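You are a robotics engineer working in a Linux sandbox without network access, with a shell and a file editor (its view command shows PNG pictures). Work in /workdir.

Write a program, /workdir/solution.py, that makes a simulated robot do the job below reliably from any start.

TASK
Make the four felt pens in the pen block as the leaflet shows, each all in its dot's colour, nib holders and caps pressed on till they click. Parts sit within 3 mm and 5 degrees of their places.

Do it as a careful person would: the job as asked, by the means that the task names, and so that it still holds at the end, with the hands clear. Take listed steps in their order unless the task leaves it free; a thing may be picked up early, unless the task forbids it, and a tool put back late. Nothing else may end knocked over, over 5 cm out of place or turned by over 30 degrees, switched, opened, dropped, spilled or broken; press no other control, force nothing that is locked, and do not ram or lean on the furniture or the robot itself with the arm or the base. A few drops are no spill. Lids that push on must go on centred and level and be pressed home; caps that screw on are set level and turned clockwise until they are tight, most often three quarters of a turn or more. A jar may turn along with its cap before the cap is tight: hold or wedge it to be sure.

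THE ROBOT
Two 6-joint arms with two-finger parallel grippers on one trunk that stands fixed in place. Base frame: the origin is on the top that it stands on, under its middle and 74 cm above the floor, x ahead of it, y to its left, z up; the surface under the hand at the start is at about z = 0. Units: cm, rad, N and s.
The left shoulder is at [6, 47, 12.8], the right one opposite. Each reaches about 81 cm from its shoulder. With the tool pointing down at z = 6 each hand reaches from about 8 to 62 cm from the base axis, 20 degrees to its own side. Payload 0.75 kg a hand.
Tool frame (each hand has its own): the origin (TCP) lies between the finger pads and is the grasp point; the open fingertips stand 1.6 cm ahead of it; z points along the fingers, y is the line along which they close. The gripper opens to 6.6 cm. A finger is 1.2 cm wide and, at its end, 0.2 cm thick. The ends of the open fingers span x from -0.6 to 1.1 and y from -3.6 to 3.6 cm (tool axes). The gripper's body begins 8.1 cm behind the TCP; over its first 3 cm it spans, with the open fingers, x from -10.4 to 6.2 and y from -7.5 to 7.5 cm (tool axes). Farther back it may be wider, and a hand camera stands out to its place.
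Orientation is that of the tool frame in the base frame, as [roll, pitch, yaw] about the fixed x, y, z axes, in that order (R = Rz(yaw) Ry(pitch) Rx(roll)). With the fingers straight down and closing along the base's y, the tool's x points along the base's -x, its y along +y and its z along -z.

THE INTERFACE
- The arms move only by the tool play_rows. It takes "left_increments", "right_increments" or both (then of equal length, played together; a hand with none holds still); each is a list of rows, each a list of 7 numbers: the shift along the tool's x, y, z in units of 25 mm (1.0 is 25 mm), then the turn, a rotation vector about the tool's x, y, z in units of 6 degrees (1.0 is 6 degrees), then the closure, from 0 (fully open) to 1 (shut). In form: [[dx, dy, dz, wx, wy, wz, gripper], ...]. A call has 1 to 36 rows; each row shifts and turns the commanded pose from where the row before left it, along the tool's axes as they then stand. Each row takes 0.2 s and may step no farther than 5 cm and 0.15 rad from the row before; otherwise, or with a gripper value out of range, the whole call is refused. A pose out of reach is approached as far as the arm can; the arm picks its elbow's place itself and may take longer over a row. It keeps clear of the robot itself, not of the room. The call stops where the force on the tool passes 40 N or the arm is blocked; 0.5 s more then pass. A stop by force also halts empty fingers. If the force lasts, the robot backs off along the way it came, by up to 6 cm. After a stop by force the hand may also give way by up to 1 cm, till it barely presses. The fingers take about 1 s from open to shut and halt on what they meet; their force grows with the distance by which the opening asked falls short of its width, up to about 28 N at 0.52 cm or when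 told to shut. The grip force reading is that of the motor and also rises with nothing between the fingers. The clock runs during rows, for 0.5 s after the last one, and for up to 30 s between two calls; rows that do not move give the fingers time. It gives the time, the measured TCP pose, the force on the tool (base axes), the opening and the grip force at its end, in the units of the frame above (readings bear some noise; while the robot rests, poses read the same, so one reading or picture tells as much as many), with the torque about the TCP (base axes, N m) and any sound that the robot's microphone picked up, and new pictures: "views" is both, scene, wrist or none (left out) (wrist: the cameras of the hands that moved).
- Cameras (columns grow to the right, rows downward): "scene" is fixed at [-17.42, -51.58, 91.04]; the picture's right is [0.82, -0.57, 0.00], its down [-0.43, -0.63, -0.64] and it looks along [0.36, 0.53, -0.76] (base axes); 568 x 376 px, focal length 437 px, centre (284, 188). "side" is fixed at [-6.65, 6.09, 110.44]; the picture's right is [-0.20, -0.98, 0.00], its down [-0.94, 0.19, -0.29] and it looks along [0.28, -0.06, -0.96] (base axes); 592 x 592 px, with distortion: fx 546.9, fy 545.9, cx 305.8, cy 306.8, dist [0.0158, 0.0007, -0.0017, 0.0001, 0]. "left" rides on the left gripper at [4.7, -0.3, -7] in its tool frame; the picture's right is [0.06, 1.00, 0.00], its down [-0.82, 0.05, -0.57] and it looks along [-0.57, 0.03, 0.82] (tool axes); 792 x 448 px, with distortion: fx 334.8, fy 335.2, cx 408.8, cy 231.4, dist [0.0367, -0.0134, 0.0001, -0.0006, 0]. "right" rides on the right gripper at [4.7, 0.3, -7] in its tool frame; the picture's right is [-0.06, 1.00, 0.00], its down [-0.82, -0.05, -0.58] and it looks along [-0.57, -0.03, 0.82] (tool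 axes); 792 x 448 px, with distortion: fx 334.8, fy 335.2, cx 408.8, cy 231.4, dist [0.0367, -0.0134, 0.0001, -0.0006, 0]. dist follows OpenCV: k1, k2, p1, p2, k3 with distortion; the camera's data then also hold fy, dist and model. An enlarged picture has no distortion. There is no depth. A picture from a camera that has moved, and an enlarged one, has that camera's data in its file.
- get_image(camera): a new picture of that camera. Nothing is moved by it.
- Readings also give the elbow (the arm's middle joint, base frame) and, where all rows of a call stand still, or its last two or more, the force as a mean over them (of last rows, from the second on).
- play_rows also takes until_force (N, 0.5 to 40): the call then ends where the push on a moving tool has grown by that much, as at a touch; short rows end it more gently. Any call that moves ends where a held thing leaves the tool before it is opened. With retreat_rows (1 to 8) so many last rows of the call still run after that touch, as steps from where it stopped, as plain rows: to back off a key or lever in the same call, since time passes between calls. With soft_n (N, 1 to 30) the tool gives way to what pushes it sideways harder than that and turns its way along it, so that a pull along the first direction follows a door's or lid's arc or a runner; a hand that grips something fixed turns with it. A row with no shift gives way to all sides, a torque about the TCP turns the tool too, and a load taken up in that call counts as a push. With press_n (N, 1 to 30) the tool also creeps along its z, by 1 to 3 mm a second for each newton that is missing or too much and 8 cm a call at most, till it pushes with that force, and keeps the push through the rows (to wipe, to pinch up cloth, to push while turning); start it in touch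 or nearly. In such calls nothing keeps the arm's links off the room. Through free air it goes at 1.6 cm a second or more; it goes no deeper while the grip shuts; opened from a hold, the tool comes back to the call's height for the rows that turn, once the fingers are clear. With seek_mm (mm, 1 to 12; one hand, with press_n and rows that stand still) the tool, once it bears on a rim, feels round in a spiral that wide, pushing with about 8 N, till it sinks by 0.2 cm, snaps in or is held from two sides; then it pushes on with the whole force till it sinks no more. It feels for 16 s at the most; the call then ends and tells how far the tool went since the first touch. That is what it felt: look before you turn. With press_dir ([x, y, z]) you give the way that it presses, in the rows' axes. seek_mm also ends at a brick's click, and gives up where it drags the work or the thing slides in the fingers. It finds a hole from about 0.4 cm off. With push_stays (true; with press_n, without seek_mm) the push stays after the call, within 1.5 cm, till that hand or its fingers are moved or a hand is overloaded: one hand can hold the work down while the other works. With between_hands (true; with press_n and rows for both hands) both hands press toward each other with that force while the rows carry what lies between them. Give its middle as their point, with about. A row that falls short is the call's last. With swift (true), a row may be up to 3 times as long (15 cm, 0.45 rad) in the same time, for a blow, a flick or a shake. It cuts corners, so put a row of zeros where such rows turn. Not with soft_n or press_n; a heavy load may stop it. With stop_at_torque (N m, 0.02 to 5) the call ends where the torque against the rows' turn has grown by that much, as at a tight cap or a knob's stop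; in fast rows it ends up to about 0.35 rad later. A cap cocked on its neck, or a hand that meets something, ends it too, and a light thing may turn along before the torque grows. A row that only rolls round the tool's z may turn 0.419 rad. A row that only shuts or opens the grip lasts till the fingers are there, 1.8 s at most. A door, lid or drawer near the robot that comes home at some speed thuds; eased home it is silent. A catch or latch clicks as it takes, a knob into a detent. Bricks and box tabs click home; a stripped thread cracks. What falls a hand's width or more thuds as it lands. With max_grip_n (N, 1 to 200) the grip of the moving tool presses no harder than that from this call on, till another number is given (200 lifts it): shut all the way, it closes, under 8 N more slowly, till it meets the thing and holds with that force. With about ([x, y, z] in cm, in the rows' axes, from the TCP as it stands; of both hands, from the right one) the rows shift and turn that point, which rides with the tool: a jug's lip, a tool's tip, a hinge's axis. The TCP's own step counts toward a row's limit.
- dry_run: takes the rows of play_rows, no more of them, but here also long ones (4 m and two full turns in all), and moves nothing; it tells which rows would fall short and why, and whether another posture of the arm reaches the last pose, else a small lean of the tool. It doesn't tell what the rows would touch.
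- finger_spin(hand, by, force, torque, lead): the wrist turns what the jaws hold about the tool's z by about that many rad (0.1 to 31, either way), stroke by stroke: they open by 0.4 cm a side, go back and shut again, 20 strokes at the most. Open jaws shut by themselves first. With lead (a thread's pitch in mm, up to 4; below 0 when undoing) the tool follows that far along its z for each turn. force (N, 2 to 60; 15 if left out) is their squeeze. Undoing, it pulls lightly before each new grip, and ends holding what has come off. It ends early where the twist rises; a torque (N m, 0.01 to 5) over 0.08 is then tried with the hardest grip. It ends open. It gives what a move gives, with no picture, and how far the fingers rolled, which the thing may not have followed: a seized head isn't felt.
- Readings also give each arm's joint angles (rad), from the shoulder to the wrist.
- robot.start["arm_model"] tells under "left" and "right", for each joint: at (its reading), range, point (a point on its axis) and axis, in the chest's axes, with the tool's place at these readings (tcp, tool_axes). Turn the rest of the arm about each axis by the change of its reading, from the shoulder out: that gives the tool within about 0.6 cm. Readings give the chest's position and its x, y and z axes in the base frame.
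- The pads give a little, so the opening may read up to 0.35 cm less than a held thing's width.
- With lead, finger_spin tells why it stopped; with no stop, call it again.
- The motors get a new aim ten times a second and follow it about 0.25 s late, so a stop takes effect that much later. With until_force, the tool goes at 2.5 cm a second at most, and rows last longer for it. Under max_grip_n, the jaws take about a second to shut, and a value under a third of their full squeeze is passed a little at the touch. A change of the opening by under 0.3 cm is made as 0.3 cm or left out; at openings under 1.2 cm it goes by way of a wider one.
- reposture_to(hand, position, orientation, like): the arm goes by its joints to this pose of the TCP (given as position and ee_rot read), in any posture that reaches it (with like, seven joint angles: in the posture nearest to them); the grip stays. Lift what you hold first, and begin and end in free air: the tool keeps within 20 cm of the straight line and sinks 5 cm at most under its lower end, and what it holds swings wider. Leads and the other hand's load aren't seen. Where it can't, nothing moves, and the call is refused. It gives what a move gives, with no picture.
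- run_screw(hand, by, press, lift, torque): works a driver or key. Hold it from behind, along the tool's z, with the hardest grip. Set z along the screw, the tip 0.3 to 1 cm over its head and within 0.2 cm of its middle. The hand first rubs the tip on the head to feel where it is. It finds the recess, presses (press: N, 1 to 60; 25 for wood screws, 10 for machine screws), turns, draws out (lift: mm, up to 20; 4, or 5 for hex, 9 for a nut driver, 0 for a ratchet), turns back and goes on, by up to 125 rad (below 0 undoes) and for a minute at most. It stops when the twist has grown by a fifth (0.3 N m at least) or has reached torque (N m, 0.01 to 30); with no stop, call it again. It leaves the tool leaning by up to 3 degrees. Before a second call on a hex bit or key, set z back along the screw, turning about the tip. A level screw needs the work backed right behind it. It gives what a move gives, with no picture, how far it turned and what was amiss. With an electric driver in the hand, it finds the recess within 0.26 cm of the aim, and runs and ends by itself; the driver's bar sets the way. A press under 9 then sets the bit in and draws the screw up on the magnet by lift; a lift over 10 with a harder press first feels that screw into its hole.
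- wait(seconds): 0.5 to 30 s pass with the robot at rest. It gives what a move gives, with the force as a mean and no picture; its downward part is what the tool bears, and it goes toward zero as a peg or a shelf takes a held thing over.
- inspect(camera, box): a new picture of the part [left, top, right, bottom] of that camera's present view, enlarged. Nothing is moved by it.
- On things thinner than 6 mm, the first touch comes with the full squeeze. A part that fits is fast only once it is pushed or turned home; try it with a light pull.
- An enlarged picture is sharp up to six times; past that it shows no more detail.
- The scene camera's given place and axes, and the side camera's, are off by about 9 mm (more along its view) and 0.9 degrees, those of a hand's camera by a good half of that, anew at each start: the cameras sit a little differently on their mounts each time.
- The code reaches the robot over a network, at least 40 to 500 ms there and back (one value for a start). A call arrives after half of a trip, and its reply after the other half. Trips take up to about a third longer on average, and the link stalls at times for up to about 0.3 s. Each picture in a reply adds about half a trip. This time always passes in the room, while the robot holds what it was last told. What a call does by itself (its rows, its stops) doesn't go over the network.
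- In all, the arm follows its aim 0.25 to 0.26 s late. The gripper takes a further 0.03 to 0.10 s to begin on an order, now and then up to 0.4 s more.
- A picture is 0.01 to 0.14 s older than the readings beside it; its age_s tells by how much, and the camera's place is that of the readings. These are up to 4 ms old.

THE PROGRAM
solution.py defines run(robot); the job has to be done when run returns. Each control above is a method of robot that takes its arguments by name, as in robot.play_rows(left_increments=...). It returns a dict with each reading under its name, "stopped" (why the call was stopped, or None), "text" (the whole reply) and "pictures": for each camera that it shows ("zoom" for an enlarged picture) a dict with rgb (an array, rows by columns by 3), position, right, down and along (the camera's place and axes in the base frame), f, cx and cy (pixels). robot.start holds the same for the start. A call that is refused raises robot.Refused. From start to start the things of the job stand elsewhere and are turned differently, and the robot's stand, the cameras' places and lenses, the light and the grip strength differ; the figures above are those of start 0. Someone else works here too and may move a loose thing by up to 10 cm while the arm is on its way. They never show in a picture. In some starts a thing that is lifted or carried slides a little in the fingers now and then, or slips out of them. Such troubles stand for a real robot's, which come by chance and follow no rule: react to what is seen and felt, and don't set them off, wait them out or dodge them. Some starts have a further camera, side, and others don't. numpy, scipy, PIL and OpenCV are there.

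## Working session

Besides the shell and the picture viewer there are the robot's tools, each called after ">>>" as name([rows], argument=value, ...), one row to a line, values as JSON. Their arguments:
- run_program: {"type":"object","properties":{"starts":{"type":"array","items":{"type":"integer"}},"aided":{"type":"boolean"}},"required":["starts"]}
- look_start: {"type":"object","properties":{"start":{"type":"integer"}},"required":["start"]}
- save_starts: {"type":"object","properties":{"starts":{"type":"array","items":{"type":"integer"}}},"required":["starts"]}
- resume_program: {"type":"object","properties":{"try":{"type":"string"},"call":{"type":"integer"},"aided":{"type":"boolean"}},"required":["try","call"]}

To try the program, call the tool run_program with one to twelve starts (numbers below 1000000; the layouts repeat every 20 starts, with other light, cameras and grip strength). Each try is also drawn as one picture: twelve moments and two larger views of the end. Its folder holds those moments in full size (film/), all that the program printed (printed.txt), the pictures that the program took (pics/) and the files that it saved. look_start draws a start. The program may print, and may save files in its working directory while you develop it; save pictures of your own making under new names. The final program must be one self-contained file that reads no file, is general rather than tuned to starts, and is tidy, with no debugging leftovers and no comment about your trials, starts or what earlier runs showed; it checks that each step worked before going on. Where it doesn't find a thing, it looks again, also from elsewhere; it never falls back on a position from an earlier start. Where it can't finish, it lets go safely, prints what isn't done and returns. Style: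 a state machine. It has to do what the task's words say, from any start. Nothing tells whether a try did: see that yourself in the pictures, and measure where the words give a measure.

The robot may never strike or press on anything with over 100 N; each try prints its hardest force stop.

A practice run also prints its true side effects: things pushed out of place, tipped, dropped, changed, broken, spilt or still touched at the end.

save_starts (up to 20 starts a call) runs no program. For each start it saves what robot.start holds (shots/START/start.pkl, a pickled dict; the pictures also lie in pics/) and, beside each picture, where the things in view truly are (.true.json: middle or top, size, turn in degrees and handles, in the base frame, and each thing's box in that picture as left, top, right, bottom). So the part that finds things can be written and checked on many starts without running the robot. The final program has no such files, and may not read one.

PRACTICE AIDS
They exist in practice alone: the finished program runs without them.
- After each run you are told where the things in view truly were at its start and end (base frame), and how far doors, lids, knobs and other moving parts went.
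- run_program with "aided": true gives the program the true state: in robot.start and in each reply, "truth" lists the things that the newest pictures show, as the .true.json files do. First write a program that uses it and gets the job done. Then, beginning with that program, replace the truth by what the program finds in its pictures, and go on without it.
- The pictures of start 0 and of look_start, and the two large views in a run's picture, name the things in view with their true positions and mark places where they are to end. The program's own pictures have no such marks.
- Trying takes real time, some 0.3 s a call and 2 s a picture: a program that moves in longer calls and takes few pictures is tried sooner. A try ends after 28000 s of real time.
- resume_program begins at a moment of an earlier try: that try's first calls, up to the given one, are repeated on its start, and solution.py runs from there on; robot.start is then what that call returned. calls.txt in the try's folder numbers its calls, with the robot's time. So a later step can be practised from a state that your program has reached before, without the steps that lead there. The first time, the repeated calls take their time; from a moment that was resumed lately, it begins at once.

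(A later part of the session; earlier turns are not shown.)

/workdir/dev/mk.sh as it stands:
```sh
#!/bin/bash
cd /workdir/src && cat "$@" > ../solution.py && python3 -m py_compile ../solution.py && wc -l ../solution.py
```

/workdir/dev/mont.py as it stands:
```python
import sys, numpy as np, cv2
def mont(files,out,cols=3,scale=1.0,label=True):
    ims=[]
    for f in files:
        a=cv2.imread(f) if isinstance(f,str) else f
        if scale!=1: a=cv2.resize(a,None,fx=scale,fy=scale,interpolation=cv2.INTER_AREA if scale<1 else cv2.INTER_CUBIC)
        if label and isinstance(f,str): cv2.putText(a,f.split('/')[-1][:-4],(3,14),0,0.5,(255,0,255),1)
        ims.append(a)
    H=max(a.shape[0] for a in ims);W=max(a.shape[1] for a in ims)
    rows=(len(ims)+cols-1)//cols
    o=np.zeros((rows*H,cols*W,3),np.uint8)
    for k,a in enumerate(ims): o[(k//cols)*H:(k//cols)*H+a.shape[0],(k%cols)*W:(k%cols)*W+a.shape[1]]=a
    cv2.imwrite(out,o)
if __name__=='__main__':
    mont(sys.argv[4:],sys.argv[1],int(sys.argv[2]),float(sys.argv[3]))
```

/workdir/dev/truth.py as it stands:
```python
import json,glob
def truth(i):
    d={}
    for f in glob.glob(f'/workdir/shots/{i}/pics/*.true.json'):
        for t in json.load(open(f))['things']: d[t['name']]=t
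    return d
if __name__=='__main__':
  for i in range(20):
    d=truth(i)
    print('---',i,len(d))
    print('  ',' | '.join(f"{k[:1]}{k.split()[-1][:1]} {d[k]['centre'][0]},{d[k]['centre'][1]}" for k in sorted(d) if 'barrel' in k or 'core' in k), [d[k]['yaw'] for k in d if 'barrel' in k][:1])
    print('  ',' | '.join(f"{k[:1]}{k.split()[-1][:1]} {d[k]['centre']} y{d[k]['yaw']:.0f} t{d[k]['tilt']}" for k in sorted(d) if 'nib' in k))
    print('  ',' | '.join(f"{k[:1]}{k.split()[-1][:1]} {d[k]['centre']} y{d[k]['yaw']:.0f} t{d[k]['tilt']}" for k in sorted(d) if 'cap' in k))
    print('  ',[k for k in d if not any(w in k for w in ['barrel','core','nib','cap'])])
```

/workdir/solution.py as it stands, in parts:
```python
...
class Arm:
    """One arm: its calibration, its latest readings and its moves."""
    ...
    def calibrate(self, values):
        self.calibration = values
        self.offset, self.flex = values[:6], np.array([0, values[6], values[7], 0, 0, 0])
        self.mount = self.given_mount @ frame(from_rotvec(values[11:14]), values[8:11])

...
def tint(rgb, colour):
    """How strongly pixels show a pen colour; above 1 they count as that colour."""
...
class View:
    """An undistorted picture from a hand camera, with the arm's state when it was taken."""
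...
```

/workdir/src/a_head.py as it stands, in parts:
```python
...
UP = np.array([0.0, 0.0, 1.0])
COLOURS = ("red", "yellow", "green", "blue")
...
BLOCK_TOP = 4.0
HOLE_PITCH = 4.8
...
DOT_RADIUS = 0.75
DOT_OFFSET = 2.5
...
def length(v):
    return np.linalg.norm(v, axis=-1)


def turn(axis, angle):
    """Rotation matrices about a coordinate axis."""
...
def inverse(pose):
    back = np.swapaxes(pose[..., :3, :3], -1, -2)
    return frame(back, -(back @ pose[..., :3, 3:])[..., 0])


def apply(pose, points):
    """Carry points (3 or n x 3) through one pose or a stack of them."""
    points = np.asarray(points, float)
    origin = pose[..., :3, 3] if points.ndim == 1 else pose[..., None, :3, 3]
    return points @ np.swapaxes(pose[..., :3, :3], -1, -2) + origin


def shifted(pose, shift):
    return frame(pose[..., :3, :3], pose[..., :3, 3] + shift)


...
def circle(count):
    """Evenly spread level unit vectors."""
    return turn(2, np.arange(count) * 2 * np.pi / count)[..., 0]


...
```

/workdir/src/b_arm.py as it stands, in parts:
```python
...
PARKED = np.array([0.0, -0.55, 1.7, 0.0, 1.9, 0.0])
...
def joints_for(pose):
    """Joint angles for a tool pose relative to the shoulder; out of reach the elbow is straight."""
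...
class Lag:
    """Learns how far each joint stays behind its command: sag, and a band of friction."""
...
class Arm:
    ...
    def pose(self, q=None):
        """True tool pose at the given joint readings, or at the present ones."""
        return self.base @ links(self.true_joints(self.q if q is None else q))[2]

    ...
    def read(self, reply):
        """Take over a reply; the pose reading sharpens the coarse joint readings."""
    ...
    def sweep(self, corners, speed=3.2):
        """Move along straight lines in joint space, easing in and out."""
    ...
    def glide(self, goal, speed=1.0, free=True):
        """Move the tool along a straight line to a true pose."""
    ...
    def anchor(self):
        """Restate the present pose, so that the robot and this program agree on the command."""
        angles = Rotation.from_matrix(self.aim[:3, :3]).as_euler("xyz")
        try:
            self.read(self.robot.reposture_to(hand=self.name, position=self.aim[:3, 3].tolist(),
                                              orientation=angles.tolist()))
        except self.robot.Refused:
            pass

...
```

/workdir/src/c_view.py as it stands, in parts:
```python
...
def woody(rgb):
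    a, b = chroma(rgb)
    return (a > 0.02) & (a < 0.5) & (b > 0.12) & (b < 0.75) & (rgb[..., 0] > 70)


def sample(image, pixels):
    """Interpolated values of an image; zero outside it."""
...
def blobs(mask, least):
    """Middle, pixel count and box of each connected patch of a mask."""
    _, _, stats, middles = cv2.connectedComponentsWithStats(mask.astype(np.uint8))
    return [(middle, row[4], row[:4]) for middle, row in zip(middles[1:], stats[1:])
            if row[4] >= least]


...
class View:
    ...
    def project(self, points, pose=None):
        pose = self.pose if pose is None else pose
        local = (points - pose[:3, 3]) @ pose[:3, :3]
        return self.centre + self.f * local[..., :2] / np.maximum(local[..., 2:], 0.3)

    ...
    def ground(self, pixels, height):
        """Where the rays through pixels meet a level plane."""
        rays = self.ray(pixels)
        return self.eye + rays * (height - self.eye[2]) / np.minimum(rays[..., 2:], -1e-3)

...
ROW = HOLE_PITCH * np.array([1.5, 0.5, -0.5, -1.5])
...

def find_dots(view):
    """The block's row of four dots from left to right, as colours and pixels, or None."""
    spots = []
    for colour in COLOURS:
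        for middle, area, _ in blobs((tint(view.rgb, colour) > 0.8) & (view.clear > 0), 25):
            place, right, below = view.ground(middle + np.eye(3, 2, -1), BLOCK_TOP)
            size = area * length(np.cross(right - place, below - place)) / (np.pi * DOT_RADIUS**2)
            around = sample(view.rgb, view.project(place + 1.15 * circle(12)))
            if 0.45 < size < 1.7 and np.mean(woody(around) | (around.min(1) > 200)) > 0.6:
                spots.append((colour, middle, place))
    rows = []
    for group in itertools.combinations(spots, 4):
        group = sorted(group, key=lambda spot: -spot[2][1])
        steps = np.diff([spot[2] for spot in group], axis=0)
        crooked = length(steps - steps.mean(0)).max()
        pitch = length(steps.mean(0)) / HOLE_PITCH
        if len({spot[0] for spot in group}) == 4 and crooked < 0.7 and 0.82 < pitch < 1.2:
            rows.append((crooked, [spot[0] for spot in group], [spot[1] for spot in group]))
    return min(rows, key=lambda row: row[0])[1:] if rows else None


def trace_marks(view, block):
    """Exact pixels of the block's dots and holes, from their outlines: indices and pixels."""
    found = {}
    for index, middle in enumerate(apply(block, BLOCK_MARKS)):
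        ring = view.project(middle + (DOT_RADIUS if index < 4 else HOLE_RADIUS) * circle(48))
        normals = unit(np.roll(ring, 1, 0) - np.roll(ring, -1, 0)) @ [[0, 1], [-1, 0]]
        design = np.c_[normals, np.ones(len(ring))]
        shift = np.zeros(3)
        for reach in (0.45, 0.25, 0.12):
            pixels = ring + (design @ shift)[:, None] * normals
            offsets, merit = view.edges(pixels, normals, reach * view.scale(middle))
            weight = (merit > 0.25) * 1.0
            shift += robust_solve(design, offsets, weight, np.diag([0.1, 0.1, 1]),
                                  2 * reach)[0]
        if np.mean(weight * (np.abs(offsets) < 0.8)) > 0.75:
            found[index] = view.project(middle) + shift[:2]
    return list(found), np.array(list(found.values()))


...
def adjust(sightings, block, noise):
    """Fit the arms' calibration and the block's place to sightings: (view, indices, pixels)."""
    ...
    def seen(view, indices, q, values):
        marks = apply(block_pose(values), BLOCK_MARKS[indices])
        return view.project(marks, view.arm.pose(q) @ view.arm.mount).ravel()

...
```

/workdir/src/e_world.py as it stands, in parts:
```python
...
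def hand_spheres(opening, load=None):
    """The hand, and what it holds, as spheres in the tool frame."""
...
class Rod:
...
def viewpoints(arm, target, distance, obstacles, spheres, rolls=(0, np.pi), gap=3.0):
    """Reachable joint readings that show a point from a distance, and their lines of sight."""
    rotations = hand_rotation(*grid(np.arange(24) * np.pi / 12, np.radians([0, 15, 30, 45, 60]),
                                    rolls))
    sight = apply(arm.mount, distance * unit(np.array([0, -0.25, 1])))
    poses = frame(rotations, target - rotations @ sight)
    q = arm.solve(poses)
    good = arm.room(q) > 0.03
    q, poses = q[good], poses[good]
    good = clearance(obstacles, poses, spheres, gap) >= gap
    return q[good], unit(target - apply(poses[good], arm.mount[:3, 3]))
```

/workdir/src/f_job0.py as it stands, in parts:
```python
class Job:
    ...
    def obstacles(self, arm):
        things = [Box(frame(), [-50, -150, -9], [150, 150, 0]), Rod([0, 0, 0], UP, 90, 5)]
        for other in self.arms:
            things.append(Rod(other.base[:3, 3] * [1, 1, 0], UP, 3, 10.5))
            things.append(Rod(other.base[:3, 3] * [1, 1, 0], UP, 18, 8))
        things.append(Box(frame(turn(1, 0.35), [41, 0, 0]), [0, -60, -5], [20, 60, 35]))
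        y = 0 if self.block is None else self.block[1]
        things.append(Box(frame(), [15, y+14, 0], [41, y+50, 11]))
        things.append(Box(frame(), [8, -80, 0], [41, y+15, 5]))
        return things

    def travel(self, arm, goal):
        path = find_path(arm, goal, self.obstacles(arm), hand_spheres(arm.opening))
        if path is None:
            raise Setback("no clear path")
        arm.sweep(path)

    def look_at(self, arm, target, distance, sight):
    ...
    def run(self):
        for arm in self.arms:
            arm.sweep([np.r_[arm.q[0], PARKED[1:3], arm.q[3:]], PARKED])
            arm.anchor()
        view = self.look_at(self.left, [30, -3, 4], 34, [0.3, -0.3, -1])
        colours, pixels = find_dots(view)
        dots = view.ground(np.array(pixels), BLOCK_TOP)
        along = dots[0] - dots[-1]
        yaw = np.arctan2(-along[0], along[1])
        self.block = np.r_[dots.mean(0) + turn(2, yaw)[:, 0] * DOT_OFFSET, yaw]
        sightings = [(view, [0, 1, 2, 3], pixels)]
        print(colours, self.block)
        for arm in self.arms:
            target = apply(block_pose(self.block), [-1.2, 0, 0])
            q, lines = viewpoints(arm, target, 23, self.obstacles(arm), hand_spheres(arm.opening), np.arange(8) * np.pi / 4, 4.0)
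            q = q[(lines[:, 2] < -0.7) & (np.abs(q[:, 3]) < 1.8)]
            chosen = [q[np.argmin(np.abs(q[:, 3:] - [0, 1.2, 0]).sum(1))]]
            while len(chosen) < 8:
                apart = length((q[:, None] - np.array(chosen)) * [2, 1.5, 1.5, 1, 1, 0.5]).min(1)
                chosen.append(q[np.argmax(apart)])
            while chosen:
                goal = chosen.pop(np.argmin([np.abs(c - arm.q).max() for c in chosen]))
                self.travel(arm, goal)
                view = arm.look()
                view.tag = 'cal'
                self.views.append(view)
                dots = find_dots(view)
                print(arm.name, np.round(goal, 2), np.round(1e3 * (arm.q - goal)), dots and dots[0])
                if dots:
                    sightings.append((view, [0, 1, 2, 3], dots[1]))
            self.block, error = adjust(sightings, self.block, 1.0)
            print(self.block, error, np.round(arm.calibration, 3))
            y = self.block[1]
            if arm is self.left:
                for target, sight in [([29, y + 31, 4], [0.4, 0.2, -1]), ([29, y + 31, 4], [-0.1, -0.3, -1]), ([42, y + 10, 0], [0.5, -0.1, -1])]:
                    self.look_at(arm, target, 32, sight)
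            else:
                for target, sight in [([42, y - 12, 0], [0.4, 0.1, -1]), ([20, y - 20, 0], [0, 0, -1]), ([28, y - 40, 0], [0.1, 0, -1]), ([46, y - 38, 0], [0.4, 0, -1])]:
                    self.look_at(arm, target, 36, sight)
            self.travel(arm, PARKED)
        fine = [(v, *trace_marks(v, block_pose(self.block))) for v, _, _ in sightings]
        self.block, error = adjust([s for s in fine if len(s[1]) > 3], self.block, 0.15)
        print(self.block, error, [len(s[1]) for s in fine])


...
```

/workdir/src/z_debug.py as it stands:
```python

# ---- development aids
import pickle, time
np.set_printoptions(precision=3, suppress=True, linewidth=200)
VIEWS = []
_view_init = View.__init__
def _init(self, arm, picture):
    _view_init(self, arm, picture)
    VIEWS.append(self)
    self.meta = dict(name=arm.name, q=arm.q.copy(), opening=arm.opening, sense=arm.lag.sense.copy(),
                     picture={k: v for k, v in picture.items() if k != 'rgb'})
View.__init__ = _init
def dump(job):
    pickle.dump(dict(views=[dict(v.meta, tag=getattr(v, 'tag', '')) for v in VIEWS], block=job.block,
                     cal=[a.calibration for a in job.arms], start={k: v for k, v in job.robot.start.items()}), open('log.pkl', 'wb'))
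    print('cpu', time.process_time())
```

```bash
cd /workdir && cat > dev/off.py <<'E'
import sys,pickle,glob,cv2,numpy as np
sys.path.insert(0,'/workdir');sys.path.insert(0,'/workdir/dev')
import solution as S
from mont import mont
from truth import truth
class R0:
    def __init__(s,start): s.start=start
def load(run,cal=True):
    L=pickle.load(open(run+'/log.pkl','rb'))
    r=R0(L['start']);arms={h:S.Arm(r,h) for h in('left','right')}
    if cal:
        for a,c in zip(arms.values(),L['cal']): a.calibrate(c)
    files=sorted(glob.glob(run+'/pics/*_zoom.png'),key=lambda f:int(f.split('/')[-1].split('_')[0]));V=[]
    for m,f in zip(L['views'],files):
        a=arms[m['name']];a.q=m['q'];a.opening=m['opening'];raw=cv2.imread(f)
        v=S.View(a,dict(m['picture'],rgb=raw[...,::-1]));v.tag=m['tag'];v.file=f;v.raw=raw;v.meta=m;V.append(v)
    return L,arms,V
E
python3 - <<'E'
import sys;sys.path.insert(0,'dev')
from off import *
ims=[]
for run,idx in (('runs/008_start0',[0]),('runs/008_start11',[3,12,13,15]),('runs/008_start19',[4,12,13,17])):
    L,arms,V=load(run,False)
    for i in idx:
        v=V[i];im=v.raw.copy()
        for c in S.COLOURS:
            cs,_=cv2.findContours(np.uint8(S.tint(v.rgb,c)>0.8),cv2.RETR_LIST,1);cv2.drawContours(im,cs,-1,(255,0,255),1)
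        cs,_=cv2.findContours(v.clear,cv2.RETR_LIST,1);cv2.drawContours(im,cs,-1,(0,255,255),1)
        ims.append(im)
mont(ims,'viz/a.png',3,0.7)
E
```

```text
(no output)
```

View /workdir/viz/a.png

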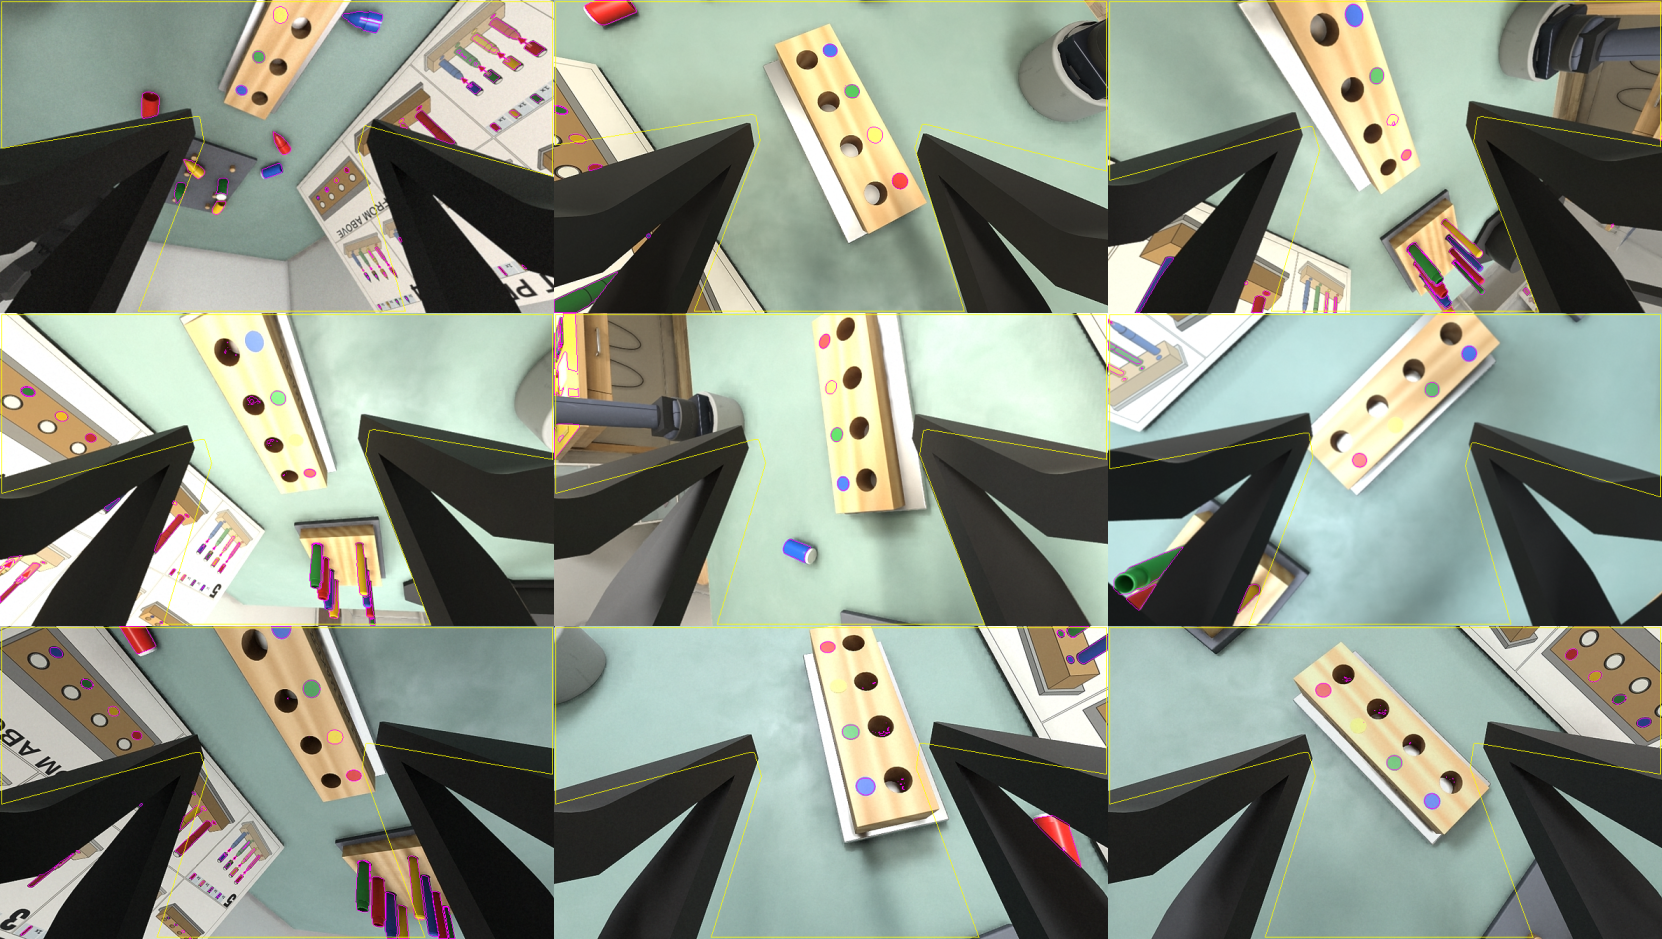

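```bash
cd /workdir/src && python3 - <<'E'
s=open('c_view.py').read()
a=s.index('def find_dots(view):');b=s.index('def trace_marks')
s=s[:a]+'''def find_dots(view):
    """The block's dots from left to right: their colours, and indices and pixels of those seen."""
    def on_wood(place):
        around = sample(view.rgb, view.project(place + 1.15 * circle(12)))
        return np.mean(woody(around) | (around.min(1) > 225))

    spots = []
    for colour in COLOURS:
        for middle, area, _ in blobs((tint(view.rgb, colour) > 0.7) & (view.clear > 0), 25):
            place, right, below = view.ground(middle + np.eye(3, 2, -1), BLOCK_TOP)
            size = area * length(np.cross(right - place, below - place)) / (np.pi * DOT_RADIUS**2)
            if 0.5 < size < 1.7 and on_wood(place) > 0.7:
                spots.append((colour, middle, place))
    spots.sort(key=lambda spot: -spot[2][1])
    best, found = 0, None
    for count in (3, 4):
        for group, indices in itertools.product(itertools.combinations(spots, count),
                                                itertools.combinations(range(4), count)):
            colours, pixels, places = zip(*group)
            step, first = np.polyfit(indices, places, 1)
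            row = first + np.arange(4)[:, None] * step
            crooked = length(row[list(indices)] - places).max()
            if len(set(colours)) < count or crooked > 0.5 or abs(length(step) - HOLE_PITCH) > 0.9:
                continue
            merit = count + min(on_wood(place) for place in row) - crooked
            if merit > best and (count == 4 or indices[2] - indices[0] == 3 or merit > 3.4):
                missing, = set(COLOURS) - set(colours) or {None}
                order = [dict(zip(indices, colours)).get(i, missing) for i in range(4)]
                best, found = merit, (order, list(indices), np.array(pixels))
    return found


'''+s[b:]
s=s.replace("return (a > 0.02) & (a < 0.5) & (b > 0.12) & (b < 0.75) & (rgb[..., 0] > 70)","return (a > -0.03) & (a < 0.5) & (b > 0.1) & (b < 0.75) & (rgb[..., 0] > 70)")
open('c_view.py','w').write(s)
s=open('e_world.py').read()
s=s.replace("np.array([0, -0.25, 1])","np.array([0, -0.17, 1])")
open('e_world.py','w').write(s)
s=open('b_arm.py').read()
s=s.replace('''                                              orientation=angles.tolist()))
''','''                                              orientation=angles.tolist()))
            self.lag.state[:, 0] = 0
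''')
open('b_arm.py','w').write(s)
s=open('f_job0.py').read()
s=s.replace('''        colours, pixels = find_dots(view)
        dots = view.ground(np.array(pixels), BLOCK_TOP)
        along = dots[0] - dots[-1]
        yaw = np.arctan2(-along[0], along[1])
        self.block = np.r_[dots.mean(0) + turn(2, yaw)[:, 0] * DOT_OFFSET, yaw]
        sightings = [(view, [0, 1, 2, 3], pixels)]''','''        colours, indices, pixels = find_dots(view) or find_dots(self.look_at(self.left, [30, 4, 4], 36, [0.5, -0.1, -1]))
        view = self.views[-1]
        along, middle = np.polyfit(ROW[indices], view.ground(pixels, BLOCK_TOP), 1)
        yaw = np.arctan2(-along[0], along[1])
        self.block = np.r_[middle + turn(2, yaw)[:, 0] * DOT_OFFSET, yaw]
        sightings = [(view, indices, pixels)]''')
s=s.replace("sightings.append((view, [0, 1, 2, 3], dots[1]))","sightings.append((view, *dots[1:]))")
s=s.replace("print(arm.name, np.round(goal, 2), np.round(1e3 * (arm.q - goal)), dots and dots[0])","print(dots and dots[1], end=' ')")
s=s.replace("[30, -3, 4], 34, [0.3, -0.3, -1]","[30, -2, 4], 37, [0.4, -0.3, -1]").replace("target, 23,","target, 25,")
s=s.replace("for v, _, _ in sightings]","for v in self.views if v.tag == 'cal']")
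s=s.replace("            self.block, error = adjust(sightings, self.block, 1.0)\n            print(self.block, error, np.round(arm.calibration, 3))\n","            self.block, error = adjust(sightings, self.block, 1.0)\n")
s=s.replace("Rod([0, 0, 0], UP, 90, 5)","Rod([0, 0, 0], UP, 90, 4.5), Rod([0, 0, 0], UP, 12, 6.5)")
s=s.replace("            arm.sweep([np.r_[arm.q[0], PARKED[1:3], arm.q[3:]], PARKED])\n            arm.anchor()","            arm.sweep([np.r_[arm.q[0], PARKED[1:3], arm.q[3:]], PARKED])\n            arm.anchor()\n            arm.lag = Lag()")
s=s.replace('''            self.travel(arm, PARKED)
''','''            q, lines = viewpoints(arm, np.r_[self.block[:2], 4], 22, self.obstacles(arm), hand_spheres(arm.opening), (0,), 6.0)
            q = q[np.abs(q[:, 3]) < 0.6]
            for goal in (q[np.argmin(q[:, 2])], q[np.argmax(q[:, 2])]):
                self.travel(arm, goal)
                home = arm.pose()
                for step in ([0, 0, -2], [0.2, 0, -2], [0.2, 0.2, -2], [0, 0.2, -2], [0, 0, -1], [0, 0.3, -1], [0, 0.3, -3]):
                    goal = shifted(home, step)
                    errors = []
                    for _ in range(3):
                        arm.glide(goal)
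                        errors.append(10 * (apply(arm.pose(), [0, 0, 5]) - apply(goal, [0, 0, 5])))
                    print(arm.name, np.round(arm.q[2], 2), step, *np.round(errors, 1))
            self.travel(arm, PARKED)
''')
open('f_job0.py','w').write(s)
s=open('z_debug.py').read()
s=s.replace("def dump(job):",'''MOVES = []
_send = Arm.send
def _send2(self, aims, **options):
    q0 = self.q
    out = _send(self, aims, **options)
    MOVES.append(dict(name=self.name, q0=q0, q=self.q, aims=joints_for(inverse(self.base) @ np.array(aims)), sense=self.lag.sense.copy(), state=self.lag.state.copy(), out=out))
    return out
Arm.send = _send2
def dump(job):''').replace("block=job.block,","block=job.block, moves=MOVES,")
open('z_debug.py','w').write(s)
E
/workdir/dev/mk.sh a_head.py b_arm.py c_view.py e_world.py f_job0.py z_debug.py; cd /workdir;python3 - <<'E'
import sys;sys.path.insert(0,'dev')
from off import *
for run in ('runs/008_start0','runs/008_start11','runs/008_start19'):
    L,arms,V=load(run,False)
    print([(lambda d:d and (''.join(c[0] for c in d[0]),len(d[1])))(S.find_dots(v)) for v in V])
E
```

```text
840 ../solution.py
[None]
[('rygb', 4), ('rygb', 4), ('rygb', 3), ('rygb', 4), ('rygb', 4), ('rygb', 4), ('rygb', 4), ('rygb', 4), ('rygb', 4), None, ('rygb', 4), None, ('rygb', 4), None, None, ('rygb', 4), None, None, ('rygb', 4), ('rygb', 4), None, None, None, None]
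[('rygb', 4), ('rygb', 4), ('rygb', 4), ('rygb', 4), ('rygb', 3), ('rygb', 4), ('rygb', 4), ('rygb', 3), ('rygb', 4), None, ('rygb', 4), ('rygb', 4), None, None, ('rygb', 3), ('rygb', 4), ('rygb', 4), ('rygb', 4), ('rygb', 3), ('rygb', 4), None, ('rygb', 3), None, ('rygb', 4)]
```

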